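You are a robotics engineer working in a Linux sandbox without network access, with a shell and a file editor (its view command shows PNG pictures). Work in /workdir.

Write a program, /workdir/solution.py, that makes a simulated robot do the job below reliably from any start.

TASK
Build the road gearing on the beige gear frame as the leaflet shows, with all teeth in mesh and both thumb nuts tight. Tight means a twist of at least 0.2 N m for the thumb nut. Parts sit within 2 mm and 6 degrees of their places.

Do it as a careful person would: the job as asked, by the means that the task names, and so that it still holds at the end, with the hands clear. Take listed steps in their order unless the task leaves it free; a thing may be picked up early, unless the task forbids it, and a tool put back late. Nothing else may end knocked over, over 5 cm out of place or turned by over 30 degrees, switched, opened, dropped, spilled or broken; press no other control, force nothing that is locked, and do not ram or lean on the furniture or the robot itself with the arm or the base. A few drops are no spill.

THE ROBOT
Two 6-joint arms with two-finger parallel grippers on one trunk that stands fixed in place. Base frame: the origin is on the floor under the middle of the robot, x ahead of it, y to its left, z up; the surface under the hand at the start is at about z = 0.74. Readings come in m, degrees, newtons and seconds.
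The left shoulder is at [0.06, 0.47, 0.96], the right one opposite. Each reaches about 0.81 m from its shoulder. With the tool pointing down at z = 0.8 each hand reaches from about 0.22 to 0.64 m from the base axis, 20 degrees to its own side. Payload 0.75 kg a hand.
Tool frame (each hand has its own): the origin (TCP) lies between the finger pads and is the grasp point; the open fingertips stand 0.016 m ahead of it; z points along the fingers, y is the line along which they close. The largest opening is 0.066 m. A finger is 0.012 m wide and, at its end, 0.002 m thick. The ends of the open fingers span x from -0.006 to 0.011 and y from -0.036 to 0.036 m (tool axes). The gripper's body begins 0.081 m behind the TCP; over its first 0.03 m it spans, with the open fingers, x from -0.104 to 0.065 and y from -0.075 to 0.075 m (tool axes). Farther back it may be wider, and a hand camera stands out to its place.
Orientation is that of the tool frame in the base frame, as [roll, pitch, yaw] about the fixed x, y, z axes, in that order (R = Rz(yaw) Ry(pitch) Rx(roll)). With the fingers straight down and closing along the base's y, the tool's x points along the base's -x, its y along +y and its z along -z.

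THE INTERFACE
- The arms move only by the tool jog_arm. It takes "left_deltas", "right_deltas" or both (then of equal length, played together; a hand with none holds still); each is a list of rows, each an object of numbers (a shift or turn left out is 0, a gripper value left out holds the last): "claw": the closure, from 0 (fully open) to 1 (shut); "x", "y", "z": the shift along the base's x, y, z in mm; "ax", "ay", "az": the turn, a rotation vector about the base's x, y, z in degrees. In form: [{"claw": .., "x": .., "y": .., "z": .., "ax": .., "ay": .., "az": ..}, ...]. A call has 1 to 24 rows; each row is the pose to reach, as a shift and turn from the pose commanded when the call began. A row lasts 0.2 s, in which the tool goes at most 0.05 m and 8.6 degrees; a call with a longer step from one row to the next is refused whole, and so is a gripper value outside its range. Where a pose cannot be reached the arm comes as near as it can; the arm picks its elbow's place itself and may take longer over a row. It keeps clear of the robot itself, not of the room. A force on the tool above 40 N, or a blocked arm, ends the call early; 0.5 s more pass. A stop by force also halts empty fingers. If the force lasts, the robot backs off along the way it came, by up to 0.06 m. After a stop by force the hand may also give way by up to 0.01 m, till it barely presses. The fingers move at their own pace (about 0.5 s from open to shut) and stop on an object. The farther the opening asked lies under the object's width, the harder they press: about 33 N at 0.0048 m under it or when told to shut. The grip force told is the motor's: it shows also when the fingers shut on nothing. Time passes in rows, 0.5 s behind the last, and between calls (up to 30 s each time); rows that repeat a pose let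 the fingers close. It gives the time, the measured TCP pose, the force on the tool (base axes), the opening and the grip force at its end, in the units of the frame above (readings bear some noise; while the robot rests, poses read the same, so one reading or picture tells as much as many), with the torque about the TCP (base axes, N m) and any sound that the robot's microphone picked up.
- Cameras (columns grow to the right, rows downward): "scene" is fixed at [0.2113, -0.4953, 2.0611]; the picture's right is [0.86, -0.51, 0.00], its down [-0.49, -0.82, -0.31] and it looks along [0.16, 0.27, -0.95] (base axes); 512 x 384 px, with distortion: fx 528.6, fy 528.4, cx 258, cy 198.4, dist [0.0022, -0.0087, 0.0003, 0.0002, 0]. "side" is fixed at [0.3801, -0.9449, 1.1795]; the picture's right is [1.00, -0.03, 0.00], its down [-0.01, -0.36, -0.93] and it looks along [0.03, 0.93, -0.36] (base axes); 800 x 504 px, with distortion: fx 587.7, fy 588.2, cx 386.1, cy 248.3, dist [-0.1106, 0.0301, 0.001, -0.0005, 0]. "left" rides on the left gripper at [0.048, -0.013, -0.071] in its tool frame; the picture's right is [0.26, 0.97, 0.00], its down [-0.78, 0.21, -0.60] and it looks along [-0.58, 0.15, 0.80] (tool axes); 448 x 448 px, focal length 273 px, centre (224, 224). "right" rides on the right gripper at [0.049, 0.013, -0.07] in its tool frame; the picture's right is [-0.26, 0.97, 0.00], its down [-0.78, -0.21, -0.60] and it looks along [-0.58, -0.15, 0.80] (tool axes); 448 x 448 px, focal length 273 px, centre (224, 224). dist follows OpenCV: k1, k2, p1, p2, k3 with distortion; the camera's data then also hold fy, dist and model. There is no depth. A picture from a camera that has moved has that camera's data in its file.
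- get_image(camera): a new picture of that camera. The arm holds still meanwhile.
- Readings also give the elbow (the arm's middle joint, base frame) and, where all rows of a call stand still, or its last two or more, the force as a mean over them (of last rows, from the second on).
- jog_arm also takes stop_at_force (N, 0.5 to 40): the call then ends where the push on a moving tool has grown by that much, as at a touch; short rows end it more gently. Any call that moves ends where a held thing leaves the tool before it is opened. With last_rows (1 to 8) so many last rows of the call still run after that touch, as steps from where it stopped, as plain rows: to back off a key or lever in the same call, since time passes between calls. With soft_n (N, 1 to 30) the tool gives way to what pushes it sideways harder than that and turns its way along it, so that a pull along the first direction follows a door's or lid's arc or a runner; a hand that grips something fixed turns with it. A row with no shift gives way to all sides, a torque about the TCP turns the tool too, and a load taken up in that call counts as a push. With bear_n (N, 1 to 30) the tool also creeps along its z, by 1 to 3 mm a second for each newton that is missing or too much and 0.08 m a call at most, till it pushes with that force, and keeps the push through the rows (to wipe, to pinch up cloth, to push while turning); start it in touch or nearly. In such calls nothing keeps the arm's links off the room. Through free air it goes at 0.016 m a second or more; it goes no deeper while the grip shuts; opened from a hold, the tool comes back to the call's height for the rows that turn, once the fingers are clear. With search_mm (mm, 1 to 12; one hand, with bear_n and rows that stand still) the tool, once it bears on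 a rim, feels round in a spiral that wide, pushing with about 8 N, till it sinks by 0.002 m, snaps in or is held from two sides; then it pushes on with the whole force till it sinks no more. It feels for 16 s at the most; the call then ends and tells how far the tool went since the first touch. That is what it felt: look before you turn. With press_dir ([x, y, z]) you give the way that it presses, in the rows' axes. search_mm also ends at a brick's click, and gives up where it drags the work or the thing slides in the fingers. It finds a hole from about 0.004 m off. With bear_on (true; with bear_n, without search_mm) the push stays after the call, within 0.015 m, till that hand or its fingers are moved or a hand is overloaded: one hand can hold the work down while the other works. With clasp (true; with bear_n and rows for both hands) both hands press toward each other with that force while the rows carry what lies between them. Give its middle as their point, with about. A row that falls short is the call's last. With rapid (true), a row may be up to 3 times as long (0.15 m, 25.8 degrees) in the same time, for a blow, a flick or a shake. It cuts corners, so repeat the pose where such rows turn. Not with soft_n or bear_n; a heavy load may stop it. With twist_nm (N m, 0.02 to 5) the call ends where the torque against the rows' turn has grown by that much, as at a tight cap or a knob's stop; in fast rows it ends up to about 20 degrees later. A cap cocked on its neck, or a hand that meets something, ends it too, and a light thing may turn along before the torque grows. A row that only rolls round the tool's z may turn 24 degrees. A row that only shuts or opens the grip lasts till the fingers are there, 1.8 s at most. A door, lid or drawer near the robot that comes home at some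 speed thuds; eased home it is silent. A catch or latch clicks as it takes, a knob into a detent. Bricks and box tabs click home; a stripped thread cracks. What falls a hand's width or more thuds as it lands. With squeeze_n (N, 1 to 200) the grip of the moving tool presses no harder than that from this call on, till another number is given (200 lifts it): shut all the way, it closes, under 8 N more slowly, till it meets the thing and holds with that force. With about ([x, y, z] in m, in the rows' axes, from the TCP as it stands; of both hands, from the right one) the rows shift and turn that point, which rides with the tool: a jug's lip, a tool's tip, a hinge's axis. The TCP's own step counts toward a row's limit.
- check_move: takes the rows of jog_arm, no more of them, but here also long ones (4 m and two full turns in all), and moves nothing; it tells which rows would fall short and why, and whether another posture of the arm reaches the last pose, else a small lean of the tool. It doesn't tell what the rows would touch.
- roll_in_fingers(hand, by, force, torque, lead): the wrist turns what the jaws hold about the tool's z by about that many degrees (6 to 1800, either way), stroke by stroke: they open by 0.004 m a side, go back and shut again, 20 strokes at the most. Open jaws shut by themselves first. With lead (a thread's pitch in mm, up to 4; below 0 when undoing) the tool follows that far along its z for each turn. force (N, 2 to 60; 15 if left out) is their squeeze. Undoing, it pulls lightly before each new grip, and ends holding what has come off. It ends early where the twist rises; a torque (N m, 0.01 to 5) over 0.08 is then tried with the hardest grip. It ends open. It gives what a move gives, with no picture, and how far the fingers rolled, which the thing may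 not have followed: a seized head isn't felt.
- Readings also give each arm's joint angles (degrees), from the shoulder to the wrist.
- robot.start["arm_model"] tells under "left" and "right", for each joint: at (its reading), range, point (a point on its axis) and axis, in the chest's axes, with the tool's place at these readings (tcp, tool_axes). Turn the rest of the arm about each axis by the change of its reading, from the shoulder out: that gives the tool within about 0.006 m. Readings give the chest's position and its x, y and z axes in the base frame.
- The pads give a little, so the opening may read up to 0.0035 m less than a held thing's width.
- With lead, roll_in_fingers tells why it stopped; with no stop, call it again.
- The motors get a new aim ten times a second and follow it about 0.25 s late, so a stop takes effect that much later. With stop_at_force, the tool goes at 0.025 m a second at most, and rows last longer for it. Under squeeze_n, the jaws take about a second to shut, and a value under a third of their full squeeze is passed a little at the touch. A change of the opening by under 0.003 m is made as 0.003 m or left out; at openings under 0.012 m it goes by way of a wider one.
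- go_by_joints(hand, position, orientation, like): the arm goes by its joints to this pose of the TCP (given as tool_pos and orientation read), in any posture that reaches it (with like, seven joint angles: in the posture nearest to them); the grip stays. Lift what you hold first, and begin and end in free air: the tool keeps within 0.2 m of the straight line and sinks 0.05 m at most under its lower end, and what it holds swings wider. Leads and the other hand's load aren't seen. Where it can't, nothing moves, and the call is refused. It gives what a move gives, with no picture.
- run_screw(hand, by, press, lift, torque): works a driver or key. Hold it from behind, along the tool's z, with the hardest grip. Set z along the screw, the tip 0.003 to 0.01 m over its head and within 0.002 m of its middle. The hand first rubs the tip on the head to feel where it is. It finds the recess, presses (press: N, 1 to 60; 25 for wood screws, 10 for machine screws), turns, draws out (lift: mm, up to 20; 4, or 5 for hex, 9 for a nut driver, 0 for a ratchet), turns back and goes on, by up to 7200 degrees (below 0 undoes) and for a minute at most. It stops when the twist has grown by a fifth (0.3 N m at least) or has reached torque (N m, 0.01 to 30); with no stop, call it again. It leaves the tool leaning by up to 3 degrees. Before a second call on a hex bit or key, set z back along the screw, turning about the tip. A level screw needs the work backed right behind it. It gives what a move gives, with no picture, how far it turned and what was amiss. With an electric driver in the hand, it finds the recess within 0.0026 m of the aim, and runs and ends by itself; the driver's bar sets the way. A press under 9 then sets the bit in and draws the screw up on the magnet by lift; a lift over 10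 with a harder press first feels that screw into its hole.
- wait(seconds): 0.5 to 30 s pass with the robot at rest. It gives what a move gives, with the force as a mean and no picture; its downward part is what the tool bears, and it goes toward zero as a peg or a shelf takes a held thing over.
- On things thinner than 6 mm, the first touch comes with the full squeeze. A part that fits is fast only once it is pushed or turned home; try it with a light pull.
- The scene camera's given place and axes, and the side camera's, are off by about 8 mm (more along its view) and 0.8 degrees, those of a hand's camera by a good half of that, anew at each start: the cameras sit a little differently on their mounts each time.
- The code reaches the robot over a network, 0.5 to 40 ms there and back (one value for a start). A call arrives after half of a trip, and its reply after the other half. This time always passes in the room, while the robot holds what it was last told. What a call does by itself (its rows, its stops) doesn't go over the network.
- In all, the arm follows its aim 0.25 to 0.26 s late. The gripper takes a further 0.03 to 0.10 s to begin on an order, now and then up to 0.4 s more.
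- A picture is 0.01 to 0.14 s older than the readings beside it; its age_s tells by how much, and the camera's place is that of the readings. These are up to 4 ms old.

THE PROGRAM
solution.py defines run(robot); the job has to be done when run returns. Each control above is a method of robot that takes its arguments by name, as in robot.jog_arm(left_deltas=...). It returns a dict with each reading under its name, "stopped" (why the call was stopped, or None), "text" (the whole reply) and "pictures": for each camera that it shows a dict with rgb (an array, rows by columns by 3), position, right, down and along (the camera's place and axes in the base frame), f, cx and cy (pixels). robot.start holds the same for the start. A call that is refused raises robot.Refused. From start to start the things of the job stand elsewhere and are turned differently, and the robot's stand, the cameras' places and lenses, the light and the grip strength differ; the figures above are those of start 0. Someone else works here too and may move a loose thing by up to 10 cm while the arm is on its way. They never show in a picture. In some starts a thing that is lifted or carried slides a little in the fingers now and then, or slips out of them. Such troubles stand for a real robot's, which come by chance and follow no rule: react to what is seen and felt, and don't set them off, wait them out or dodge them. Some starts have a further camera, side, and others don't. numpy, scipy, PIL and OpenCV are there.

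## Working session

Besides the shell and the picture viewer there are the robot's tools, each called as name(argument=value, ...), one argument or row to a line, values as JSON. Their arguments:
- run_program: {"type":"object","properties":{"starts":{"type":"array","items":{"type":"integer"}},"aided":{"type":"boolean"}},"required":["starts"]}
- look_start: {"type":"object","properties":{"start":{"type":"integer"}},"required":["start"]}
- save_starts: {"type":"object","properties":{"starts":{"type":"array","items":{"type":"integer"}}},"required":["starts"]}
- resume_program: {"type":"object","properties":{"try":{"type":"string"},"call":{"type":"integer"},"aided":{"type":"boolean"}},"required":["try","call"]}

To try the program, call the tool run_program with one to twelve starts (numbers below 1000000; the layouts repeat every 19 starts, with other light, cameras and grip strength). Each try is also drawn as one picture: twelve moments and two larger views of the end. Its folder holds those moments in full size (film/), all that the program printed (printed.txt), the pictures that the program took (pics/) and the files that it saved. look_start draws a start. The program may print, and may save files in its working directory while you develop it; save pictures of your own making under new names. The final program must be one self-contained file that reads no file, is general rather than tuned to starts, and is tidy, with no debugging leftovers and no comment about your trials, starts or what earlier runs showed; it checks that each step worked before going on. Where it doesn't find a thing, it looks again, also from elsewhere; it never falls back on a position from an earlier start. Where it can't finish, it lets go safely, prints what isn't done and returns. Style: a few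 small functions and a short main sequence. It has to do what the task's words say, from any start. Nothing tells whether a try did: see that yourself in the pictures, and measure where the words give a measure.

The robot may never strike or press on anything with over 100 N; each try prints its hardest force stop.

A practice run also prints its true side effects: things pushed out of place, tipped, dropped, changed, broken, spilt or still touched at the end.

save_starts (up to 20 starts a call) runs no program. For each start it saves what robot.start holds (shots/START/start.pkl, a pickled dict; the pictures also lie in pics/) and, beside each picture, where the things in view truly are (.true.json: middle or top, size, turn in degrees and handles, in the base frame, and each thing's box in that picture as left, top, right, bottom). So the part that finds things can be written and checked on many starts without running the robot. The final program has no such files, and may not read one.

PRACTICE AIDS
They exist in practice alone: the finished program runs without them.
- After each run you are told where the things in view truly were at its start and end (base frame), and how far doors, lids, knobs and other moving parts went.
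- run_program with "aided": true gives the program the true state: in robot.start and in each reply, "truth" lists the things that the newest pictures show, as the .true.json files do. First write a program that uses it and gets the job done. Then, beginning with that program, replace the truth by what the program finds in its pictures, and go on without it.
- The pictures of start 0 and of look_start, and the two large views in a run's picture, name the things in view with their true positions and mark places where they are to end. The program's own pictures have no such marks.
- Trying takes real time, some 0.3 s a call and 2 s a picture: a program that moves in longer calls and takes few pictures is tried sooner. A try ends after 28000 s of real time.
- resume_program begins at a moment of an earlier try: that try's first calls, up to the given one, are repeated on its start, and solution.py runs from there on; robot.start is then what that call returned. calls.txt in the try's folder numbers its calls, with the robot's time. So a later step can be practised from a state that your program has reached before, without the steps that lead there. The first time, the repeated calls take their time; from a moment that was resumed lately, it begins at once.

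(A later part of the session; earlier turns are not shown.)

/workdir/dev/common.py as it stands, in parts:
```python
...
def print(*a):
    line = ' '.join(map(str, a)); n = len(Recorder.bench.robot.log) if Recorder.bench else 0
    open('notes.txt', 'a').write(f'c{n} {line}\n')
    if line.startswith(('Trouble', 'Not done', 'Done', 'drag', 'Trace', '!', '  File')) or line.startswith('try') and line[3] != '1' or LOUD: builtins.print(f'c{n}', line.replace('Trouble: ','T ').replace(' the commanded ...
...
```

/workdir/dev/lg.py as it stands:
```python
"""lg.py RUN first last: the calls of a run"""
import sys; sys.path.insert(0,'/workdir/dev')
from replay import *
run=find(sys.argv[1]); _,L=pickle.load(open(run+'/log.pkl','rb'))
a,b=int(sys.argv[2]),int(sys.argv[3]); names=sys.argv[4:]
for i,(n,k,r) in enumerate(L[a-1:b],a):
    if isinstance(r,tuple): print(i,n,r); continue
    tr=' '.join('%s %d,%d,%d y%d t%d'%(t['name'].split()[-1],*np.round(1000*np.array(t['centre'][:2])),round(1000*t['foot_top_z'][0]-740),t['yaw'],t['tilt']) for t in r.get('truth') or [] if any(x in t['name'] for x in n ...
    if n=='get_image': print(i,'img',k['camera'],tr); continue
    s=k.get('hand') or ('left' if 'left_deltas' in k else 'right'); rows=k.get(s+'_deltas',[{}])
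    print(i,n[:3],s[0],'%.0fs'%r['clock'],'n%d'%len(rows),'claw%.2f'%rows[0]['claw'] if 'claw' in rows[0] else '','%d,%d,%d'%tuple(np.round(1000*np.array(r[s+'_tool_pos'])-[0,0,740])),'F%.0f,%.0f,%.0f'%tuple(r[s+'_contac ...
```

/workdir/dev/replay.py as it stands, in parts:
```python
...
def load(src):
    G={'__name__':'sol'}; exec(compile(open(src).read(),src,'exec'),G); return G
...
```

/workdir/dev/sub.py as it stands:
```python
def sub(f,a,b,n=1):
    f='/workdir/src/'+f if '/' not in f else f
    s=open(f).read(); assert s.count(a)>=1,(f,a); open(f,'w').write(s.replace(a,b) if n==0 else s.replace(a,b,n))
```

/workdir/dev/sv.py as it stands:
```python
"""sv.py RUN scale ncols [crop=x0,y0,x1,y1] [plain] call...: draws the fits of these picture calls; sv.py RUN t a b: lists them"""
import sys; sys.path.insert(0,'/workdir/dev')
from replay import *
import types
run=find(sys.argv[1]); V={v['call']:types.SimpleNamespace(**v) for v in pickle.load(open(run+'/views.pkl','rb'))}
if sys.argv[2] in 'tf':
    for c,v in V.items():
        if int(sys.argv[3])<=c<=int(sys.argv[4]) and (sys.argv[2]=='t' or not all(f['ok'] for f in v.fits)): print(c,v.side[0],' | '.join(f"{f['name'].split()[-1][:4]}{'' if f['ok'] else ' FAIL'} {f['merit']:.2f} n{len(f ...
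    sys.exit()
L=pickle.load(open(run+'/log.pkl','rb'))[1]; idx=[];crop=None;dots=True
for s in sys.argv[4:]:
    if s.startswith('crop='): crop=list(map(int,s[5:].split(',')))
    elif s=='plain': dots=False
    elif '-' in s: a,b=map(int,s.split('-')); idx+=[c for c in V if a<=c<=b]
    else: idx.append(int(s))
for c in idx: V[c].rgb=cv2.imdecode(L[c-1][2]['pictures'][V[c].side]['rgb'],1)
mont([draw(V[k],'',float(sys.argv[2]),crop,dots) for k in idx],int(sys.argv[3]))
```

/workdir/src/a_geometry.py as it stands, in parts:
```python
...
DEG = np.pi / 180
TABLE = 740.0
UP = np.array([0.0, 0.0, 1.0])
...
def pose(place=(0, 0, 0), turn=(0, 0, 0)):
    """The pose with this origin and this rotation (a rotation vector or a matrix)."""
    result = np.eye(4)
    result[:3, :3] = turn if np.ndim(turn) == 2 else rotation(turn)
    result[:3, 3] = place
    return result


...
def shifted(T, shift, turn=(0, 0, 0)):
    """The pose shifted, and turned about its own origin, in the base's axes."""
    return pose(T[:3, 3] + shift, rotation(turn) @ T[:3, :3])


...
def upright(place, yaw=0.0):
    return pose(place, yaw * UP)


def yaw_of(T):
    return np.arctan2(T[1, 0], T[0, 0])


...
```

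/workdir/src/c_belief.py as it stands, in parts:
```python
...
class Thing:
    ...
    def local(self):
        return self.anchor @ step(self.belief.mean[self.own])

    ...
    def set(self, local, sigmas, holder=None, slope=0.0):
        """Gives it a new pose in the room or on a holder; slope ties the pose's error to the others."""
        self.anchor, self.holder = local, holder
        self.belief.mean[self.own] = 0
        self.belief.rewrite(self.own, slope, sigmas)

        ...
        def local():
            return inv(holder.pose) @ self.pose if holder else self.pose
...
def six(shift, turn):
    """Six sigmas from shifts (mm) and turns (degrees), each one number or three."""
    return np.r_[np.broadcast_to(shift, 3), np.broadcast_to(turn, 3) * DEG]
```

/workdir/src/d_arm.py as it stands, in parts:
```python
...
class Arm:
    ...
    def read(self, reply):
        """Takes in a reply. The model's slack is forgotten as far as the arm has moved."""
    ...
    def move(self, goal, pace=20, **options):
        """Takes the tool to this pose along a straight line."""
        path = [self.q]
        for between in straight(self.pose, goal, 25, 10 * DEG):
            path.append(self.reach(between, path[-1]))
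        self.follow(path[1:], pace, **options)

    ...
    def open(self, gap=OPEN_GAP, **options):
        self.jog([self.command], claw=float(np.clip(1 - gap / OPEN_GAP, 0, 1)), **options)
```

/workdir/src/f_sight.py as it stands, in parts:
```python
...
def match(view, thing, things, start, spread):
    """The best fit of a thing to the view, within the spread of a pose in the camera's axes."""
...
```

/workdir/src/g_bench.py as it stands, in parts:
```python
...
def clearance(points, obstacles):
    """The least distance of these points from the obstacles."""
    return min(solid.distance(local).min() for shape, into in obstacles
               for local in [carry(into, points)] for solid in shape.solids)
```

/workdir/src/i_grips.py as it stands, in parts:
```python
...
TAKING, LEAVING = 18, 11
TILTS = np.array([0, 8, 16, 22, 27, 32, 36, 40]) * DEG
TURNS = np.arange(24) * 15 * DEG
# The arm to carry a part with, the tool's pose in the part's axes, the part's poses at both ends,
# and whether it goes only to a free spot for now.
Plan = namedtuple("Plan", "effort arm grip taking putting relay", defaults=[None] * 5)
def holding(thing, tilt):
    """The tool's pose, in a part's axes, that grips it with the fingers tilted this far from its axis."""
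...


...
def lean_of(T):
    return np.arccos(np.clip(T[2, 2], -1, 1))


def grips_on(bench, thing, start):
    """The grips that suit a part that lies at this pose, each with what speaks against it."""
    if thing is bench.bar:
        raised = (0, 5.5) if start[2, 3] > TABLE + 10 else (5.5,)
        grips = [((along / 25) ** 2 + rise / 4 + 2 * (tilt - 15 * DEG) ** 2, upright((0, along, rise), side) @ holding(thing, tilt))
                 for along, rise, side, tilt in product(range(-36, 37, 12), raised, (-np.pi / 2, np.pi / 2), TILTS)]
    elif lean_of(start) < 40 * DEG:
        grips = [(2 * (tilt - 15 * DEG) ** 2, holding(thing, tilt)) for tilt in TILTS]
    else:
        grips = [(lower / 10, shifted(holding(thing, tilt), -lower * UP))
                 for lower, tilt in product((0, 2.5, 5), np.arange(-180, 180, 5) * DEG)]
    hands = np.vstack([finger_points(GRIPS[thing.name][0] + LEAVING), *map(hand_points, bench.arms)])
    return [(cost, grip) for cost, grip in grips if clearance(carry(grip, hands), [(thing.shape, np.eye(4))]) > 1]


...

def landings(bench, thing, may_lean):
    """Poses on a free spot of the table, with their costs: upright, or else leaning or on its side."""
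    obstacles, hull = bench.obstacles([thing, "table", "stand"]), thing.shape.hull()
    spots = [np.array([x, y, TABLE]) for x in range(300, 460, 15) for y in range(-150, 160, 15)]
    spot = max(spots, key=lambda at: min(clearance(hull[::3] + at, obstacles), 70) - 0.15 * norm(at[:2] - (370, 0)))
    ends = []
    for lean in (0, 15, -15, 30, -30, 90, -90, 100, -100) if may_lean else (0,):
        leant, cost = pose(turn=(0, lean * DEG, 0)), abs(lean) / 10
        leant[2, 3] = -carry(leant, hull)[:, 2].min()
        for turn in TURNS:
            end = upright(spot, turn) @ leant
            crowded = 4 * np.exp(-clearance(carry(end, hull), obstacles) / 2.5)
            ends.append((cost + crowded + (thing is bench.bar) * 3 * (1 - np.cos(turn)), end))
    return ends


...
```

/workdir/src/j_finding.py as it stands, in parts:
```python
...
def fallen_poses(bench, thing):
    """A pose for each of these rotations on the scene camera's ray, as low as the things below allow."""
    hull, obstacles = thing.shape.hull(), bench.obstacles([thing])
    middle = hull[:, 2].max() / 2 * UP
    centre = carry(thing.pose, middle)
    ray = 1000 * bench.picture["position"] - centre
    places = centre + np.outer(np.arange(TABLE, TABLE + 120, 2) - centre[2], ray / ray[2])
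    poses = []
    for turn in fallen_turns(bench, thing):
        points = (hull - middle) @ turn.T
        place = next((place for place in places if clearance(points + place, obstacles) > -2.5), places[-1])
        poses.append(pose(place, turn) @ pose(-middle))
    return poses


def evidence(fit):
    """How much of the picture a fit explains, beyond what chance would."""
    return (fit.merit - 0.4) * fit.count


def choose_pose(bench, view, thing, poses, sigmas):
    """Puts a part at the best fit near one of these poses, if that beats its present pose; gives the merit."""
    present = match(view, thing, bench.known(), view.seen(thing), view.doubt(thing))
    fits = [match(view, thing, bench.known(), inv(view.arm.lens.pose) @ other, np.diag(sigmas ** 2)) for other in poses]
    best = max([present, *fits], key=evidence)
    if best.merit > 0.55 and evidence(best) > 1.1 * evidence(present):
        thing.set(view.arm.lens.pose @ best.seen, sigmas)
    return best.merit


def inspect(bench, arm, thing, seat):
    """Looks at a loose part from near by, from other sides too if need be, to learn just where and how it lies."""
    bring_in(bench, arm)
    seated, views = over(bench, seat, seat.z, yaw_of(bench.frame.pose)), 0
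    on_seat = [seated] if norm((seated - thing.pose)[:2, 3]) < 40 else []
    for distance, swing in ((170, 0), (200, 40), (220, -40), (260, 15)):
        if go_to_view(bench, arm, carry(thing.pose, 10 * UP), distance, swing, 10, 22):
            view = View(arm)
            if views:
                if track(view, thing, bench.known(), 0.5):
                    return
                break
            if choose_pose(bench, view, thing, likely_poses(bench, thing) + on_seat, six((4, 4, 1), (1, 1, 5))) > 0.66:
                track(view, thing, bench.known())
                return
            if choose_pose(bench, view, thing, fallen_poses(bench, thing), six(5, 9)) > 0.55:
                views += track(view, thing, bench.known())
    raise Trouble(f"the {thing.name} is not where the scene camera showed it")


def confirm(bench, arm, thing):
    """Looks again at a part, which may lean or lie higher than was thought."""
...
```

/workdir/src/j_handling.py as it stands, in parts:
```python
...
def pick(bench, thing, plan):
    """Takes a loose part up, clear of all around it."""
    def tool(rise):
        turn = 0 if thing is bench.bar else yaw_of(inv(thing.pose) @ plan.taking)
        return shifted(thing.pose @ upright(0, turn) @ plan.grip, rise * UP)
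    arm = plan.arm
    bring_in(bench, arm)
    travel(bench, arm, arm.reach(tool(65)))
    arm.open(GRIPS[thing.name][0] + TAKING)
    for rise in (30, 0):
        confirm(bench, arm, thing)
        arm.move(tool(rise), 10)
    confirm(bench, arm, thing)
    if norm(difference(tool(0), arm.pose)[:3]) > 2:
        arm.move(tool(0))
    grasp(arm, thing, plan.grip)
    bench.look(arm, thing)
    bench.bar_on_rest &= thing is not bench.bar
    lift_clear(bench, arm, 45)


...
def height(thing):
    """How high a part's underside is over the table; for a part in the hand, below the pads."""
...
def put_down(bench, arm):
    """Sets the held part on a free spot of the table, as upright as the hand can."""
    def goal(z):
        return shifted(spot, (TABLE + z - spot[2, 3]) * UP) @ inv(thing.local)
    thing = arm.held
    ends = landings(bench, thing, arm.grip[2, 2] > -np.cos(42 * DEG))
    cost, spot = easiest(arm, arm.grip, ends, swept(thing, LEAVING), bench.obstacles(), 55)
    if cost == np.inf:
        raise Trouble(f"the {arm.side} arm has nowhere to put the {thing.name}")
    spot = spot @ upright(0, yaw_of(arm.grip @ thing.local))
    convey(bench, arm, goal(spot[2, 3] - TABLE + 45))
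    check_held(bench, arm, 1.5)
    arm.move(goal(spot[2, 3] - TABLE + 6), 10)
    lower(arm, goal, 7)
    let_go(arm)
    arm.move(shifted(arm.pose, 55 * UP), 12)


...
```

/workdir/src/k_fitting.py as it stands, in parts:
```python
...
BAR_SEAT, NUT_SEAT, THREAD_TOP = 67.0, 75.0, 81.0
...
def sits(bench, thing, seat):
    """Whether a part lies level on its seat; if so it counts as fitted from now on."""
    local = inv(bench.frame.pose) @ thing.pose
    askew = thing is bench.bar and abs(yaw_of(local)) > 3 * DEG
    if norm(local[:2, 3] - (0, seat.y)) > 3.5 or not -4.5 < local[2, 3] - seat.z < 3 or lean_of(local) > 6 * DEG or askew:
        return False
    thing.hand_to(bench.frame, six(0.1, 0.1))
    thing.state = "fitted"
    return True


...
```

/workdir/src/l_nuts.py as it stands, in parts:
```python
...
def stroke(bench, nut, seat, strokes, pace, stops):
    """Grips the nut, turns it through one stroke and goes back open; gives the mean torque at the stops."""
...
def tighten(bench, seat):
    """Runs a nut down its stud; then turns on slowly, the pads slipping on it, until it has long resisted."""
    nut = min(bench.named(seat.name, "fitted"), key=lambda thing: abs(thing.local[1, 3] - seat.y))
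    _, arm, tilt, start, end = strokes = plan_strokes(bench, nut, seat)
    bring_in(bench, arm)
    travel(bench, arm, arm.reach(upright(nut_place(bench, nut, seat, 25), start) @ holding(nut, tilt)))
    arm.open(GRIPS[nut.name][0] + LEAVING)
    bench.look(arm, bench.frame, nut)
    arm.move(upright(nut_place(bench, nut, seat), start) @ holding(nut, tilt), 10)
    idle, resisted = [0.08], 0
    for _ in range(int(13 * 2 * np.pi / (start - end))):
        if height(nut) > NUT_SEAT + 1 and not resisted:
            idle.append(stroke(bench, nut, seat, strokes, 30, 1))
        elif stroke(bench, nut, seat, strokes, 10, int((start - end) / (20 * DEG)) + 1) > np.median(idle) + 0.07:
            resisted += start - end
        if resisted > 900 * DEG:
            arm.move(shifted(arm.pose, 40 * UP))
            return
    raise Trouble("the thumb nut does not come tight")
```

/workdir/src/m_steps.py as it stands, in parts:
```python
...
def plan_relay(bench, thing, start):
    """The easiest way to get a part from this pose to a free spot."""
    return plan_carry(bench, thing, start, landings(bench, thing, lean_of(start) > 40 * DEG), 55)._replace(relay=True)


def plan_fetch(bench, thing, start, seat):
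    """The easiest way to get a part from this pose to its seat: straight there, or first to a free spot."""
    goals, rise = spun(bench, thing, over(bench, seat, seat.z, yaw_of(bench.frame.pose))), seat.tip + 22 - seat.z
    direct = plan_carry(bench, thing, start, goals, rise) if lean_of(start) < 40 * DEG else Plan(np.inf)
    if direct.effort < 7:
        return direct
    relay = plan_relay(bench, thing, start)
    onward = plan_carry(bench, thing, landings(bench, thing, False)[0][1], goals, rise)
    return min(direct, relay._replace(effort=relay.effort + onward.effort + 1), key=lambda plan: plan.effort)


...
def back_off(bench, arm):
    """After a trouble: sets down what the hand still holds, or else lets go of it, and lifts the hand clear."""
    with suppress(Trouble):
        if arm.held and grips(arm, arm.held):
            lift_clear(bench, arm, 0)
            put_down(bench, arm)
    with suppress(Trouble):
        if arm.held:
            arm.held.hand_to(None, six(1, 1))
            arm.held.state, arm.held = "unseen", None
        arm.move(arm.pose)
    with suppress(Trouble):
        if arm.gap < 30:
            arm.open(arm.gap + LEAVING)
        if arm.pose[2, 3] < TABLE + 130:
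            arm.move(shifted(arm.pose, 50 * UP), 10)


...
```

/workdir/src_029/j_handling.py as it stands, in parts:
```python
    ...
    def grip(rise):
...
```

```bash
cd /workdir; for s in 5 6; do echo == $s;  awk '{c=substr($1,2)+0; if (c>=449) print}' runs/034_start$s/notes.txt | grep -v 'left   \|try1\| seat '| cut -c1-130; done; echo == 6; awk '{c=substr($1,2)+0; if (c>=298&&c<380) print}' runs/034_start6/notes.txt | cut -c1-130;  echo == 7; awk '{c=substr($1,2)+0; if (c>=270&&c<360) print}' runs/034_start7/notes.txt | cut -c1-130; echo == 0;  awk '{c=substr($1,2)+0; if (c>=143&&c<200) print}' runs/034_start0/notes.txt | cut -c1-130
```

```text
== 5
c449 Trouble: D thumb nut 2,45 z75 t180 -89,-210 z0 t0
c461 Trouble: the thumb nut is not where the scene camera showed it
c471 plan thumb nut 9,70,35 t38 T 552,-96,75 y-5 t180 | 50.4 r 33/83>0/45 al0 relay lean 0
c471 drag 25.0 [-69.3 -40.    0. ]
c488 plan thumb nut -0,34,88 t179 T 555,-104,75 y-4 t180 | 14.7 r 56/65>-35/165 al0 relay lean 90
c515 plan thumb nut -179,128,13 t89 T 384,-12,-4 y76 t90 | 7.7 r -9/-14>50/105 al0 relay lean 30
c540 plan thumb nut -174,135,0 t0 T 383,-3,0 y-149 t0 | 1.5 r 27/45>27/45 al0
c575 plan thumb nut -97,-210,0 t0 T 459,-350,0 y85 t0 | 1.2 r 8/15>8/30 al0
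c588 Trouble: D thumb nut 6,78 z81 t0 -92,-215 z0 t0
c596 plan thumb nut -98,-211,0 t0 T 458,-350,0 y85 t0 | 1.2 r 8/15>8/30 al0
c609 Trouble: D thumb nut 
c617 plan thumb nut -124,-191,12 t178  | 16.5 r -28/-0>50/105 al0 relay lean 100
c645 plan thumb nut -165,137,15 t89 T 391,5,-3 y14 t90 | 5.5 l 54/-76>-35/-165 al0 relay lean 0
c674 plan thumb nut -175,132,0 t0 T 382,-5,0 y-152 t0 | 1.1 r 16/45>16/30 al0
c713 Done: the gearing is built and both thumb nuts are tight.
== 6
c465 plan thumb nut -22,-195,-0 t0 T 534,-187,0 y-68 t0 | 5.7 r 36/75>36/60 al0 relay lean 0
c478 Trouble: D thumb nut -153,-220 z0 t0 -13,-198 z0 t0
c486 plan thumb nut -20,-199,0 t0 T 534,-187,0 y-67 t0 | 5.6 r 36/-15>36/60 al0 relay lean 0
c500 Trouble: D thumb nut 
c509 plan thumb nut -38,-201,12 t177  | 19.2 r -26/-75>55/90 al0 relay lean 100
c537 plan thumb nut -146,92,14 t90 T 411,111,-5 y178 t90 | 5.6 l 55/-92>-35/60 al0 relay lean 0
c562 plan thumb nut -143,90,-0 t0 T 415,104,0 y-86 t0 | 1.5 l 22/-60>22/-45 al0
c578 Trouble: D thumb nut -153,-220 z0 t0 -20,87 z23 t142
c589 Trouble: the thumb nut is not where the scene camera showed it
c598 plan thumb nut -33,86,46 t148 T 529,99,23 y-119 t142 | 15.4 l 5/-5>55/-120 al0 relay lean 100
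c624 plan thumb nut -140,94,15 t89 T 413,101,-5 y149 t90 | 5.7 l -29/-122>45/-120 al0 relay lean 15
c648 plan thumb nut -143,90,-0 t0 T 414,104,0 y-162 t0 | 1.5 l 22/-60>22/-45 al0
c686 plan thumb nut -162,-220,0 t0 T 394,-208,0 y-14 t0 | 1.8 r 27/-15>27/45 al0
c720 Done: the gearing is built and both thumb nuts are tight.
== 6
c298 Trouble: D final wheel -11,-88 z9 t69
c309 plan final wheel -7,-85,67 t68 T 539,-77,9 y128 t69 | 4.5 l -4/-130>45/-120 al0 relay lean 0
c338 plan final wheel -146,126,-0 t0 T 414,134,0 y133 t0 | 2.3 r 40/60>40/15 al0
c343 Trouble: the final wheel is no longer where it was
c352 plan final wheel -122,48,0 t0 T 433,60,0 y133 t0 | 0.7 r 32/59>32/45 al0
c364 seat 0.3
== 7
c270 Trouble: D shaft spacer 17,-171 z-3 t90
c280 plan shaft spacer 14,-179,12 t88 T 578,-164,-3 y106 t90 | 15.9 r 17/16>15/45 al0 relay lean 90
c280 drag 1.5 [-34.6 -20.    0. ]
c295 plan shaft spacer -29,-200,12 t88 T 535,-187,-2 y105 t90 | 9.5 r -3/14>55/90 al0 relay lean 30
c320 plan shaft spacer -126,-9,0 t0 T 430,3,0 y-179 t0 | 2.1 r 27/44>27/60 al0
c332 seat 1.0
c354 try1   0.9,0.7,0.3 r-0.9,0.8 F-8,-6,11 M0.01 g20.7 T 556,-68,28 y-164 t0
c359 left   0.8,0.9,-1.8 r0.1,-0.5 F-1,-1,-3 M0.03 g32.8 T 556,-68,28 y-164 t0
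== 0
c143 Trouble: D idler gear -32,44 z25 t15
c155 Trouble: the idler gear is not where the scene camera showed it
c166 plan idler gear -26,56,32 t15 T 575,-86,25 y144 t15 | 1.4 r 43/2>32/31 al0
c177 seat 0.8
c197 try1   -0.1,-0.1,0.4 r0.1,-0.2 F-11,-7,16 M-0.06 g20.3 T 606,-100,28 y-172 t0
```

```bash
cd /workdir; cat > dev/fallen.py <<'E'
import pickle,glob,sys,numpy as np
for run in sorted(glob.glob('/workdir/runs/034*')):
    V=pickle.load(open(run+'/views.pkl','rb')); L=pickle.load(open(run+'/log.pkl','rb'))[1]
    for v,w in zip(V,V[1:]):
        if len(v['fits'])>12:
            f=max(v['fits'],key=lambda f:(f['merit']-0.4)*len(f['at'])); g=w['fits'][-1] if len(w['fits'])==1 else None
            tr=[t for t in L[v['call']-1][2]['truth'] if t['name']==f['name']]
            d=min([np.linalg.norm(1000*np.array(t['centre'])-(f['pose']@[0,0,8,1])[:3]) for t in tr] or [99])
            print(run[-7:],v['call'],f['name'][-6:],'%.2f n%d t%.0f d%.0f'%(f['merit'],len(f['at']),np.degrees(np.arccos(f['pose'][2,2])),d),'%.2f'%g['merit'] if g else '')
E
python dev/fallen.py; cat > dev/tq.py <<'E'
import sys,glob,re,numpy as np
for run in sorted(r for a in sys.argv[1:] for r in glob.glob(f'/workdir/runs/{a}*')):
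    nuts={}
    for l in open(run+'/notes.txt'):
        m=re.match(r'c\d+ s(-?\d\.\d\d(?: -?\d\.\d\d)*) .* T \d+,(-?\d+),(\d+) y(-?\d+)',l)
        if m: nuts.setdefault(round(int(m[2])/40),[]).append(([float(x) for x in m[1].split()],int(m[4])))
    for k,s in nuts.items():
        idle=np.median([t[0] for t,_ in s if len(t)==1]); sl=[(np.mean(t),y) for t,y in s if len(t)>1]
        print(run[14:],'idle %.2f'%idle,' '.join('%.2f/%d'%(t-idle,(a[1]-y)%360) for a,(t,y) in zip(sl,sl[1:]) if t>idle+0.05))
E
python dev/tq.py 032; grep -il "crack" runs/032*/calls.txt runs/032*/printed.txt
```

```text
_start0 153 r gear 0.69 n170 t69 d24 0.42
_start0 164 r gear 0.65 n185 t69 d23 0.79
start10 112 r gear 0.77 n88 t121 d18 0.79
start10 144 r gear 0.78 n98 t121 d13 0.77
start11 101 r gear 0.73 n167 t131 d60 0.18
_start3 46 pinion 0.81 n104 t7 d12 0.83
_start5 459 mb nut 0.74 n110 t126 d38 0.37
_start5 469 mb nut 0.72 n26 t83 d60 
_start5 486 mb nut 0.75 n122 t179 d6 0.80
_start5 513 mb nut 0.72 n115 t89 d7 0.69
_start5 643 mb nut 0.71 n114 t89 d10 0.74
_start6 307  wheel 0.73 n171 t69 d4 0.65
_start6 535 mb nut 0.89 n87 t90 d8 0.83
_start6 587 mb nut 0.92 n37 t148 d12 0.49
_start6 596 mb nut 0.87 n84 t148 d10 0.60
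_start6 622 mb nut 0.85 n110 t88 d10 0.79
_start7 278 spacer 0.85 n70 t88 d7 0.80
_start7 293 spacer 0.87 n79 t88 d6 0.82
_start8 166 e gear 0.81 n134 t7 d12 0.85
032_start0 idle 0.07 0.11/56 0.23/2 0.21/2 0.24/3 0.27/2 0.26/2 0.27/1 0.21/2 0.24/1 0.20/1 0.24/2 0.23/1
032_start0 idle 0.07 0.17/78 0.24/6 0.22/4 0.25/3 0.25/4 0.27/2
032_start12 idle 0.10 0.22/4 0.22/4 0.21/2 0.17/3 0.18/2 0.15/2
032_start12 idle 0.07 0.20/16 0.21/3 0.22/3 0.20/3 0.22/2 0.21/2 0.18/2 0.21/2
```

```bash
cd /workdir; cat > dev/grips.py <<'E'
import pickle,glob,numpy as np
seen={}
for run in sorted(glob.glob('/workdir/runs/03[2-9]*')+glob.glob('/workdir/runs/029*')):
    n=int(run.split('start')[-1])
    if n in seen: continue
    L=pickle.load(open(run+'/log.pkl','rb'))[1]
    f=[r[s+'_gripper_force'] for _,k,r in L if isinstance(r,dict) for s in ('left','right') if s+'_finger_gap' in r and 0.0245<r[s+'_finger_gap']<0.0262 and r[s+'_gripper_force']>10]
    if f: seen[n]=round(float(np.median(f)))
print(sorted(seen.items(),key=lambda x:x[1]))
E
python dev/grips.py; grep '^c[0-9]* s[-0-9]' runs/032_start12/notes.txt | cut -d' ' -f1-12 | sed 's/ [-0-9.]*,[-0-9.]*,\([-0-9.]*\) r.*/ z\1/' | awk 'NF>4'
```

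```text
[(4, 20), (3, 21), (1, 23), (11, 26), (37, 26), (8, 26), (12, 28), (35, 29), (2, 31), (28, 31), (0, 33), (10, 33), (13, 33), (14, 33), (15, 33), (5, 33), (6, 33), (7, 33), (9, 33), (17, 33), (22, 33), (26, 33), (31, 33)]
c699 s0.29 0.30 0.32 0.37 0.27 0.25 0.26 z0.4
c712 s0.31 0.45 0.26 0.30 0.21 0.33 0.37 z0.6
c725 s0.30 0.39 0.24 0.29 0.28 0.37 0.40 z0.6
c738 s0.31 0.27 0.24 0.24 0.30 0.36 0.43 z0.5
c751 s0.26 0.17 0.21 0.26 0.26 0.35 0.35 z0.5
c764 s0.21 0.24 0.28 0.29 0.38 0.31 0.28 z0.6
c777 s0.19 0.25 0.23 0.28 0.27 0.28 0.25 z0.6
c919 s0.06 0.07 0.05 0.03 0.07 0.07 0.04 z0.7
c932 s0.06 0.11 0.09 0.05 0.05 0.05 0.05 z0.5
c945 s0.08 0.07 0.05 0.06 0.05 0.04 0.18 z0.3
c958 s0.26 0.26 0.35 0.19 0.20 0.29 0.32 z0.2
c971 s0.26 0.30 0.36 0.17 0.24 0.31 0.32 z0.3
c984 s0.33 0.34 0.25 0.22 0.30 0.39 0.22 z0.2
c997 s0.29 0.28 0.18 0.26 0.31 0.38 0.19 z0.3
c1010 s0.36 0.23 0.22 0.24 0.38 0.31 0.27 z0.2
c1023 s0.40 0.19 0.24 0.32 0.26 0.26 0.32 z0.3
c1036 s0.34 0.22 0.25 0.32 0.19 0.15 0.27 z0.2
c1049 s0.33 0.23 0.31 0.42 0.11 0.23 0.31 z0.2
```

```bash
cd /workdir; python - <<'E'
exec(open('dev/sub.py').read())
f='i_grips.py'
sub(f,'''def landings(bench, thing, may_lean):
    """Poses on a free spot of the table, with their costs: upright, or else leaning or on its side."""''','''def landings(bench, thing, lean_now):
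    """Poses on a free spot of the table, with their costs: upright, or at least much more so than now."""''')
sub(f,'''    for lean in (0, 15, -15, 30, -30, 90, -90, 100, -100) if may_lean else (0,):
''','''    for lean in [0] + [side * lean for lean in (15, 30, 45, 90, 100) for side in (1, -1) if (lean + 40) * DEG < lean_now]:
''')
sub(f,'''grips = [(lower / 10, shifted(holding(thing, tilt), -lower * UP))
                 for lower, tilt in product((0, 2.5, 5), np.arange(-180, 180, 5) * DEG)]''','''rises = (0, 5) if thing.shape.period else (0, -2.5, -5)
        grips = [(abs(rise) / 10, shifted(holding(thing, tilt), rise * UP))
                 for rise, tilt in product(rises, np.arange(-180, 180, 5) * DEG)]''')
sub(f,'lean_of(start) < 40 * DEG:','lean_of(start) < FALLEN:')
sub(f,'TURNS = np.arange(24) * 15 * DEG\n','TURNS = np.arange(24) * 15 * DEG\nFALLEN = 40 * DEG\n')
f='m_steps.py'
sub(f,'landings(bench, thing, lean_of(start) > 40 * DEG)','landings(bench, thing, lean_of(start))')
sub(f,'landings(bench, thing, False)','landings(bench, thing, 0)')
sub(f,'lean_of(start) < 40 * DEG','lean_of(start) < FALLEN')
sub(f,'''        if arm.gap < 30:
            arm.open(arm.gap + LEAVING)
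''','''        arm.open(arm.gap + LEAVING)
''')
f='j_handling.py'
sub(f,'landings(bench, thing, arm.grip[2, 2] > -np.cos(42 * DEG))','landings(bench, thing, lean_of(thing.pose))')
sub(f,'''    """Takes a loose part up, clear of all around it."""
    def tool(rise):
        turn = 0 if thing is bench.bar else yaw_of(inv(thing.pose) @ plan.taking)
        return shifted(thing.pose @ upright(0, turn) @ plan.grip, rise * UP)
''','''    """Takes a loose part up, clear of all around it. The hand comes from above, or along its fingers to a fallen one."""
    def tool(back):
        turn = 0 if thing is bench.bar else yaw_of(inv(thing.pose) @ plan.taking)
        goal = thing.pose @ upright(0, turn) @ plan.grip
        return shifted(goal, back * (UP if lean_of(plan.taking) < FALLEN else -goal[:3, 2]))
''')
sub(f,'''    for rise in (30, 0):
        confirm(bench, arm, thing)
        arm.move(tool(rise), 10)''','''    for back in (30, 0):
        confirm(bench, arm, thing)
        arm.move(tool(back), 10)''')
f='j_finding.py'
sub(f,'''"""A pose for each of these rotations on the scene camera's ray, as low as the things below allow."""''','''"""Poses with these rotations on the scene camera's ray, wherever something below holds the part up."""''')
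sub(f,'np.arange(TABLE, TABLE + 120, 2)','np.arange(TABLE, TABLE + 120, 2.5)')
sub(f,'''        place = next((place for place in places if clearance(points + place, obstacles) > -2.5), places[-1])
        poses.append(pose(place, turn) @ pose(-middle))
''','''        free = np.array([clearance(points + place, obstacles) > -2.5 for place in places])
        poses += [pose(place, turn) @ pose(-middle) for place in places[1:][free[1:] & ~free[:-1]]]
''')
sub(f,'''    if best.merit > 0.55 and evidence(best) > 1.1 * evidence(present):
        thing.set(view.arm.lens.pose @ best.seen, sigmas)
    return best.merit''','''    good = best.merit > least and evidence(best) > 14
    if good and evidence(best) > 1.1 * evidence(present):
        thing.set(view.arm.lens.pose @ best.seen, sigmas)
    return good''')
sub(f,'''def choose_pose(bench, view, thing, poses, sigmas):
    """Puts a part at the best fit near one of these poses, if that beats its present pose; gives the merit."""''','''def choose_pose(bench, view, thing, poses, sigmas, least):
    """Puts a part at the best fit near its present pose or one of these; tells whether that fit is good."""''')
sub(f,'six((4, 4, 1), (1, 1, 5))) > 0.66:','six((4, 4, 1), (1, 1, 5)), 0.66):')
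sub(f,'six(5, 9)) > 0.55:','six(5, 9), 0.55):')
sub('k_fitting.py','norm(local[:2, 3] - (0, seat.y)) > 3.5 or not -4.5 < local[2, 3] - seat.z < 3','norm(local[:2, 3] - (0, seat.y)) > 5 or not -4.5 < local[2, 3] - seat.z < 3.5')
sub('l_nuts.py','''    idle, resisted = [0.08], 0
    for _ in range(int(13 * 2 * np.pi / (start - end))):
        if height(nut) > NUT_SEAT + 1 and not resisted:
            idle.append(stroke(bench, nut, seat, strokes, 30, 1))
        elif stroke(bench, nut, seat, strokes, 10, int((start - end) / (20 * DEG)) + 1) > np.median(idle) + 0.07:
            resisted += start - end
''','''    idle, resisted, per_turn = [0.08], 0, 2 * np.pi / (start - end)
    while height(nut) > NUT_SEAT + 1.3 and len(idle) < 6 * per_turn:
        idle.append(stroke(bench, nut, seat, strokes, 30, 1))
    for _ in range(int(9 * per_turn)):
        if stroke(bench, nut, seat, strokes, 10, int((start - end) / (20 * DEG)) + 1) > np.median(idle) + 0.07:
            resisted += start - end
''')
E
dev/build.sh dev/common.py src/z_main.py
```

```text
(no output)
```

run_program(
  starts=[4,3],
  aided=true,
)

```text
start 4: the program ran to its end; ended at 1580 s after 822 calls; force stops 0; side effects: none; picture: runs/035_start4/film.png
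truly, at the start (base frame, m): crank pinion middle [0.425, -0.017, 0.759], turned 91.0 degrees; idler gear middle [0.347, 0.102, 0.759], turned 176.0 degrees; double gear middle [0.365, 0.298, 0.759], turned -175.0 degrees; shaft spacer middle [0.372, -0.178, 0.747], turned 156.0 degrees; final wheel middle [0.289, -0.264, 0.752], turned 80.0 degrees; bridge bar middle [0.292, -0.088, 0.762], turned -90.0 degrees; thumb nut middle [0.543, 0.241, 0.747], turned -71.0 degrees; thumb nut middle [0.401, -0.243, 0.747], turned 180.0 degrees; bar rest middle [0.292, -0.088, 0.749], turned -90.0 degrees
truly, at the end (base frame, m): crank pinion middle [0.506, 0.043, 0.787], turned 75.0 degrees; idler gear middle [0.506, 0.0, 0.787], turned 166.0 degrees; double gear middle [0.506, -0.061, 0.787], turned -111.0 degrees; shaft spacer middle [0.506, -0.118, 0.775], turned -168.0 degrees; final wheel middle [0.506, -0.119, 0.794], turned 81.0 degrees; bridge bar middle [0.506, -0.037, 0.811], turned -90.0 degrees; thumb nut middle [0.506, 0.043, 0.821], turned -105.0 degrees; thumb nut middle [0.506, -0.118, 0.821], turned 165.0 degrees; valve spindle middle [0.527, 0.528, 0.765], turned -90.0 degrees; spindle rest middle [0.526, 0.525, 0.753], turned -90.0 degrees
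c243 try2   1.0,0.6,9.0 r3.1,-1.4 F-5,-3,17 M0.07 g25.5 T 506,-119,48 y79 t3
c250 try3   1.0,0.4,0.1 r-0.7,-0.5 F-4,-5,15 M0.00 g25.5 T 506,-118,41 y81 t1
c822 Done: the gearing is built and both thumb nuts are tight.

start 3: the program ran to its end; ended at 1892 s after 948 calls; force stops 0; side effects: none; picture: runs/035_start3/film.png
truly, at the start (base frame, m): crank pinion middle [0.362, 0.307, 0.759], turned 3.0 degrees; idler gear middle [0.526, 0.163, 0.759], turned -2.0 degrees; double gear middle [0.466, 0.302, 0.759], turned 166.0 degrees; shaft spacer middle [0.414, -0.228, 0.747], turned -133.0 degrees; final wheel middle [0.514, -0.26, 0.752], turned 3.0 degrees; bridge bar middle [0.284, -0.154, 0.762], turned -97.0 degrees; thumb nut middle [0.399, 0.198, 0.747], turned -100.0 degrees; thumb nut middle [0.367, 0.108, 0.747], turned -54.0 degrees; bar rest middle [0.284, -0.154, 0.749], turned -97.0 degrees; valve spindle middle [0.527, 0.528, 0.765], turned -90.0 degrees; leaflet middle [0.734, -0.06, 0.873], turned -88.0 degrees
truly, at the end (base frame, m): crank pinion middle [0.506, 0.042, 0.787], turned -57.0 degrees; idler gear middle [0.506, 0.0, 0.787], turned -87.0 degrees; double gear middle [0.506, -0.061, 0.787], turned 68.0 degrees; shaft spacer middle [0.506, -0.119, 0.775], turned -72.0 degrees; final wheel middle [0.506, -0.119, 0.794], turned 19.0 degrees; bridge bar middle [0.506, -0.039, 0.811], turned -90.0 degrees; thumb nut middle [0.506, -0.119, 0.821], turned 176.0 degrees; thumb nut middle [0.506, 0.043, 0.821], turned -84.0 degrees; valve spindle middle [0.527, 0.528, 0.765], turned -90.0 degrees; spindle rest middle [0.526, 0.525, 0.753], turned -90.0 degrees
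c832 T the right  row 12 (right hand): the held thing left the tool;
c840 T the fingers did not get hold of the thumb nut
c847 T the fingers did not get hold of the thumb nut
c854 T the fingers did not get hold of the thumb nut
c948 Done: the gearing is built and both thumb nuts are tight.
```

```bash
cd /workdir; python dev/tq.py 035;  grep '^c[0-9]* s[-0-9]' runs/035_start4/notes.txt | sed 's/ [-0-9.]*,[-0-9.]*,\([-0-9.]*\) r.* y\([-0-9]*\) t.*/ z\1 y\2/' | awk 'NF>4'
```

```text
035_start3 idle 0.09 0.14/3 0.14/2 0.13/2 0.13/2 0.14/1 0.14/2 0.15/1
035_start3 idle 0.07 0.09/83 0.14/2 0.13/2 0.10/2 0.12/2 0.14/3 0.16/7 0.16/3 0.17/1 0.18/2 0.19/1
035_start4 idle 0.08 0.11/2 0.10/2 0.13/2 0.12/1 0.11/2 0.11/1 0.11/1
035_start4 idle 0.08 0.08/82 0.12/10 0.10/1 0.09/1 0.12/1 0.12/1
c499 s0.05 0.08 0.06 0.06 0.03 0.06 0.05 z0.2 y38
c512 s0.05 0.09 0.05 0.03 0.05 0.09 0.19 z-0.2 y-94
c525 s0.30 0.16 0.14 0.09 0.18 0.19 0.28 z1.0 y-96
c538 s0.26 0.16 0.15 0.14 0.13 0.20 0.21 z1.0 y-98
c551 s0.27 0.14 0.14 0.17 0.21 0.34 0.21 z1.0 y-100
c564 s0.22 0.10 0.16 0.14 0.24 0.32 0.20 z1.0 y-101
c577 s0.13 0.13 0.17 0.17 0.30 0.30 0.14 z1.0 y-103
c590 s0.18 0.18 0.16 0.19 0.22 0.26 0.17 z0.6 y-104
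c603 s0.15 0.19 0.20 0.20 0.22 0.22 0.12 z-0.1 y-105
c721 s0.06 0.07 0.06 0.10 0.09 0.06 0.14 0.08 z0.5 y48
c735 s0.07 0.08 0.07 0.07 0.06 0.08 0.09 0.09 z0.2 y-99
c749 s0.06 0.08 0.09 0.18 0.14 0.23 0.19 0.25 z-0.0 y179
c763 s0.31 0.20 0.25 0.19 0.23 0.12 0.06 0.18 z-0.1 y169
c777 s0.11 0.10 0.20 0.26 0.25 0.25 0.07 0.18 z-0.1 y168
c791 s0.09 0.13 0.19 0.22 0.15 0.22 0.15 0.18 z-0.1 y167
c805 s0.16 0.12 0.22 0.26 0.20 0.19 0.19 0.21 z-0.1 y166
c819 s0.16 0.21 0.22 0.27 0.17 0.20 0.18 0.18 z-0.1 y165
```

```bash
cd /workdir; grep '^c[0-9]* s[-0-9]\|Trouble' runs/035_start3/notes.txt | awk '{c=substr($1,2)+0; if (c>=770 && c<=885) print}' | cut -c1-130; python dev/lg.py 035_start3 822 864 | cut -c1-110; python dev/sv.py 035_start3 t 800 864 | cut -c1-100
```

```text
c782 s0.26 0.24 0.11 0.13 0.25 0.22 0.30 0.14 0.3,0.8,-0.1 r0.3,0.1 F7,5,-1 M-0.03 g37.8 T 506,-119,75 y-161 t0
c796 s0.22 0.18 0.12 0.22 0.23 0.26 0.23 0.16 0.3,0.7,-0.2 r0.3,0.1 F3,3,-1 M-0.06 g37.8 T 506,-119,75 y-163 t0
c810 s0.18 0.17 0.10 0.14 0.24 0.23 0.19 0.13 0.4,0.8,-0.1 r0.3,0.1 F6,4,-1 M-0.06 g37.9 T 506,-119,75 y-165 t0
c824 s0.16 0.18 0.16 0.22 0.29 0.14 0.18 0.17 0.3,0.7,-0.3 r0.3,0.1 F7,6,-0 M-0.03 g37.4 T 506,-119,75 y-167 t0
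c832 Trouble: the right arm was stopped: stopped in row 12 (right hand): the held thing left the tool; the commanded pose is now t
c840 Trouble: the fingers did not get hold of the thumb nut
c847 Trouble: the fingers did not get hold of the thumb nut
c854 Trouble: the fingers did not get hold of the thumb nut
c875 s0.16 0.33 0.24 0.20 0.31 0.12 0.26 0.09 0.3,0.7,-0.1 r0.3,0.2 F3,2,0 M-0.05 g37.3 T 506,-119,75 y-170 t0
822 jog r 1611s n24  510,-115,95 F-0,0,-0 M-0.02 g37.4/0  
823 jog r 1613s n9  508,-114,92 F7,6,-0 M-0.03 g37.4/0  
824 img right 
825 jog r 1614s n1 claw1.00 507,-114,92 F-2,-2,-2 M0.00 g25.8/21  
826 jog r 1617s n11  507,-112,93 F-4,-3,2 M0.07 g25.9/21  
827 jog r 1620s n12  508,-111,93 F-3,-2,1 M0.18 g25.8/21  
828 jog r 1623s n12  510,-110,94 F0,-0,0 M0.20 g26.1/21  
829 jog r 1626s n12  511,-112,94 F2,2,2 M0.15 g25.4/21  
830 jog r 1629s n12  514,-113,94 F5,2,-2 M0.30 g25.8/22  
831 jog r 1632s n12  518,-115,95 F8,4,-5 M0.30 g25.4/21  
832 jog r 1635s n12  527,-125,98 F-3,-2,-1 M0.03 g0.0/15  stopped in row 12 (right hand): the held thing left 
833 jog r 1636s n2  528,-123,102 F1,-0,-1 M0.00 g0.0/15  
834 jog r 1637s n1 claw0.83 530,-122,106 F-1,-2,-1 M0.02 g11.0/0  
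835 jog r 1639s n7  534,-118,174 F-0,-2,-1 M-0.07 g11.0/0  
836 jog r 1646s n23  511,-110,136 F1,0,1 M-0.03 g11.0/0  
837 jog r 1648s n1 claw0.43 509,-110,132 F-4,-3,-0 M-0.05 g37.0/0  
838 img right 
839 jog r 1650s n5  510,-110,108 F7,5,-0 M0.05 g37.0/0  
840 jog r 1650s n1 claw1.00 509,-110,108 F6,6,-0 M-0.05 g0.0/17  
841 jog r 1651s n2  512,-103,129 F-7,-6,-0 M-0.02 g0.0/17  
842 jog r 1652s n1 claw0.83 512,-102,128 F-7,-5,-0 M-0.01 g11.0/0  
843 jog r 1655s n5  513,-98,150 F-2,-1,0 M-0.05 g11.0/0  
844 jog r 1656s n1 claw0.43 513,-97,150 F-1,-1,0 M-0.03 g37.0/0  
845 img right 
846 jog r 1657s n11  513,-98,152 F-1,-1,2 M-0.01 g37.0/0  
847 jog r 1658s n1 claw1.00 513,-97,152 F-1,-2,1 M-0.03 g0.0/17  
848 jog r 1659s n3  513,-97,152 F-0,-0,0 M-0.03 g0.0/17  
849 jog r 1660s n1 claw0.83 512,-97,152 F-1,-0,0 M0.00 g11.0/0  
850 jog r 1664s n5  507,-115,116 F-0,-0,0 M0.04 g11.0/0  
851 jog r 1665s n1 claw0.43 505,-117,111 F-6,-5,0 M0.02 g37.0/0  
852 img right 
853 jog r 1666s n3  506,-114,87 F1,1,1 M-0.01 g37.0/0  
854 jog r 1667s n1 claw1.00 507,-114,86 F1,0,2 M-0.29 g28.2/21  
855 jog r 1668s n2  507,-115,86 F-5,-4,-1 M-0.31 g28.0/21  
856 jog r 1669s n1 claw0.41 507,-115,86 F-3,-1,0 M-0.02 g39.0/0  
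857 jog r 1671s n7  506,-116,130 F0,0,-3 M0.00 g39.0/0  
858 jog r 1675s n5  506,-116,114 F-2,-3,0 M-0.01 g39.0/0  
859 jog r 1676s n1 claw0.43 506,-115,114 F-3,-2,0 M0.00 g39.0/0  
860 img right 
861 jog r 1678s n4  506,-115,89 F2,0,2 M0.01 g39.0/0  
862 jog r 1678s n1 claw1.00 507,-115,88 F1,2,5 M-0.25 g27.8/21  
863 jog r 1681s n11  507,-113,88 F-2,-2,1 M0.16 g25.9/21  
864 jog r 1684s n12  508,-113,88 F-4,-4,-2 M0.33 g25.8/21  
810 r fram 0.91 n61 d0.2/0.1 | nut 0.73 n73 d0.1/0.1
824 r fram 0.92 n62 d0.3/0.0 | nut 0.72 n73 d0.2/0.1
838 r fram 0.90 n65 d0.3/0.2 | nut 0.80 n73 d0.2/0.1
845 r fram 0.91 n57 d0.9/0.2 | nut 0.81 n74 d0.2/0.1
852 r fram 0.88 n64 d0.3/0.1 | nut 0.74 n73 d0.1/0.1
860 r fram 0.91 n69 d0.4/0.1 | nut 0.74 n73 d0.0/0.1
```

```bash
cd /workdir; python - <<'E'
import pickle,numpy as np
np.set_printoptions(precision=1,suppress=True,linewidth=200)
start,L=pickle.load(open('runs/035_start3/log.pkl','rb'))
print(np.array(start['arm_model']['right']['range']).tolist())
for i in list(range(811,822))+list(range(825,854)):
    n,k,r=L[i-1]
    if n=='get_image': continue
    row=k['right_deltas'][-1]
    extra=[l for l in r['text'].split('\n') if not l.startswith(('left', 'right', 'chest', 'clock','stopped'))]
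    print(i,np.array([row[a] for a in ('x','y','z','ax','ay','az')]),np.array(r['right_tool_pos'])*1000-[0,0,740],np.array(r['right_joint angles'])[[0,1,3,4,5,6]],str(extra)[:100] if extra else '')
E
```

```text
[[-175.0, 175.0], [-104.0, 70.0], [0.0, 0.0], [2.0, 178.0], [-175.0, 175.0], [-105.0, 126.0], [-175.0, 175.0]]
811 [0. 0. 0. 0. 0. 0.] [ 507.  -114.9   93.2] [ 40.1  53.2  48.3  -4.9  78.3 -76.6] 
812 [  2.7  -0.  -10.7   1.2  -0.1 -19.3] [ 506.9 -111.9   93.4] [ 40.4  53.8  47.   -4.9  79.  -58.1] 
813 [  1.6  -0.1   1.6   1.7  -0.8 -18.7] [ 508.2 -110.7   93.8] [ 40.4  54.1  46.5  -4.8  79.1 -39.8] 
814 [  1.2  -0.7   1.6   1.7  -0.8 -18.7] [ 510.1 -110.7   94.1] [ 40.2  54.3  46.   -4.8  79.1 -21. ] 
815 [  0.5  -1.3   1.1   1.6  -0.7 -18.7] [ 510.8 -112.3   94.4] [40.1 54.2 46.  -4.9 79.3 -2.6] 
816 [  0.1  -1.5   1.1   1.6  -0.7 -18.7] [ 511.9 -113.5   94.6] [39.9 54.1 46.2 -4.8 79.  15.7] 
817 [ -0.1  -1.4   1.3   1.7  -0.7 -18.6] [ 512.6 -115.    94.7] [39.8 53.7 47.  -4.9 78.5 34.8] 
818 [  0.1  -0.8   1.9   1.8  -0.8 -18.6] [ 512.7 -117.    94.8] [39.6 53.5 47.3 -4.9 78.4 53.1] 
819 [ -0.5  -0.8   1.1   1.8  -0.7 -18.6] [ 515.2 -121.1   95. ] [39.2 53.2 47.9 -5.1 78.2 72.1] 
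820 [ 5.1 -2.2 -3.  -0.4  0.   0.3] [ 515.3 -121.2   95.1] [39.2 53.5 47.4 -5.1 78.6 72.1] 
821 [0. 0. 0. 0. 0. 0.] [ 516.7 -121.1   95.4] [39.1 53.5 47.4 -5.1 78.3 72.2] 
825 [0. 0. 0. 0. 0. 0.] [ 506.8 -114.5   92.2] [ 40.2  53.3  48.2  -5.   78.4 -76.5] 
826 [  2.6  -0.1 -10.8   1.2  -0.1 -19.3] [ 507.1 -112.4   92.8] [ 40.3  54.   46.8  -4.9  79.3 -58.3] 
827 [  1.6  -0.    1.7   1.7  -0.8 -18.7] [ 508.1 -110.8   93.3] [ 40.4  54.1  46.6  -4.9  79.  -39.6] 
828 [  1.2  -0.6   1.6   1.7  -0.8 -18.7] [ 510.2 -110.2   93.8] [ 40.3  54.4  45.8  -4.9  79.2 -21.1] 
829 [  0.5  -1.3   1.1   1.6  -0.7 -18.7] [ 511.1 -111.9   94. ] [40.1 54.4 45.8 -4.8 79.3 -2.6] 
830 [  0.1  -1.5   1.1   1.6  -0.7 -18.7] [ 513.5 -112.6   94.5] [39.9 54.3 46.  -4.9 78.8 15.6] 
831 [ -0.1  -1.4   1.3   1.7  -0.7 -18.6] [ 517.9 -115.    95. ] [39.5 53.9 46.6 -5.1 77.6 34.6] 
832 [  0.1  -0.8   1.9   1.8  -0.8 -18.6] [ 527.2 -124.6   98.3] [38.4 53.5 46.8 -5.7 77.2 53.9] 
833 [ 4.2  3.3 18.   1.3 -1.6  0. ] [ 528.1 -122.6  101.8] [38.4 53.5 46.3 -5.5 77.3 53.9] 
834 [0. 0. 0. 0. 0. 0.] [ 529.5 -122.2  106.1] [38.4 53.1 46.1 -5.6 77.3 53.9] 
835 [ 2.   2.5 69.6  1.4 -1.6 -0.6] [ 533.7 -117.9  174.3] [38.4 51.4 36.3 -5.4 87.  53.5] 
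836 [-25.6   8.5 -58.4 -16.4   5.4 131.9] [ 510.6 -109.6  135.9] [ 39.9  54.3  37.9  -3.5  88.2 -77.1] 
837 [0. 0. 0. 0. 0. 0.] [ 509.3 -110.5  132.5] [ 39.9  54.6  37.9  -3.5  88.5 -77.1] 
839 [  0.2   3.2 -10.3   0.8  -1.1   0.4] [ 509.7 -109.7  107.6] [ 40.   55.3  41.3  -3.8  84.  -77.2] 
840 [0. 0. 0. 0. 0. 0.] [ 509.1 -109.5  107.7] [ 40.   55.2  41.6  -3.8  83.9 -77.1] 
841 [ 4.9  0.8  8.3 -0.2  2.1 -0.5] [ 511.6 -102.9  128.7] [ 40.   58.3  31.6  -2.7  91.5 -77.7] 
842 [0. 0. 0. 0. 0. 0.] [ 511.7 -102.5  128.4] [ 40.   58.5  31.1  -2.6  91.8 -77.7] 
843 [-4.9 -4.   2.  -0.6 -1.   0.1] [513.3 -97.7 149.9] [ 40.   65.1  13.9  -1.9 102.5 -77.8] 
844 [0. 0. 0. 0. 0. 0.] [512.9 -97.4 150.1] [ 40.   65.5  13.   -1.8 103.  -77.8] 
846 [ -0.1   2.5 -10.4   0.7  -1.1   0.2] [513.3 -97.6 152.2] [ 40.   65.5  12.7  -1.8 103.3 -77.8] 
847 [0. 0. 0. 0. 0. 0.] [513.1 -97.2 152.1] [ 40.   65.6  12.6  -1.6 103.3 -77.8] 
848 [ 7.3 12.4 53.8  1.2  4.  -0.5] [513.  -97.4 152.1] [ 40.   65.7  12.3  -1.6 103.4 -77.8] 
849 [0. 0. 0. 0. 0. 0.] [512.4 -97.1 152. ] [ 40.   65.7  12.2  -1.5 103.5 -77.8] 
850 [ -7.6 -15.  -43.4  -2.   -2.9   0.2] [ 506.8 -115.1  115.9] [ 40.1  51.9  46.4  -4.8  81.5 -76.6] 
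851 [0. 0. 0. 0. 0. 0.] [ 504.8 -116.7  111. ] [ 40.1  52.5  46.1  -4.8  82.3 -76.6] 
853 [ -2.1   1.3 -27.8  -0.2   0.3   0.6] [ 505.9 -114.3   87.4] [ 40.3  53.8  48.2  -4.9  78.3 -76.6] 
```

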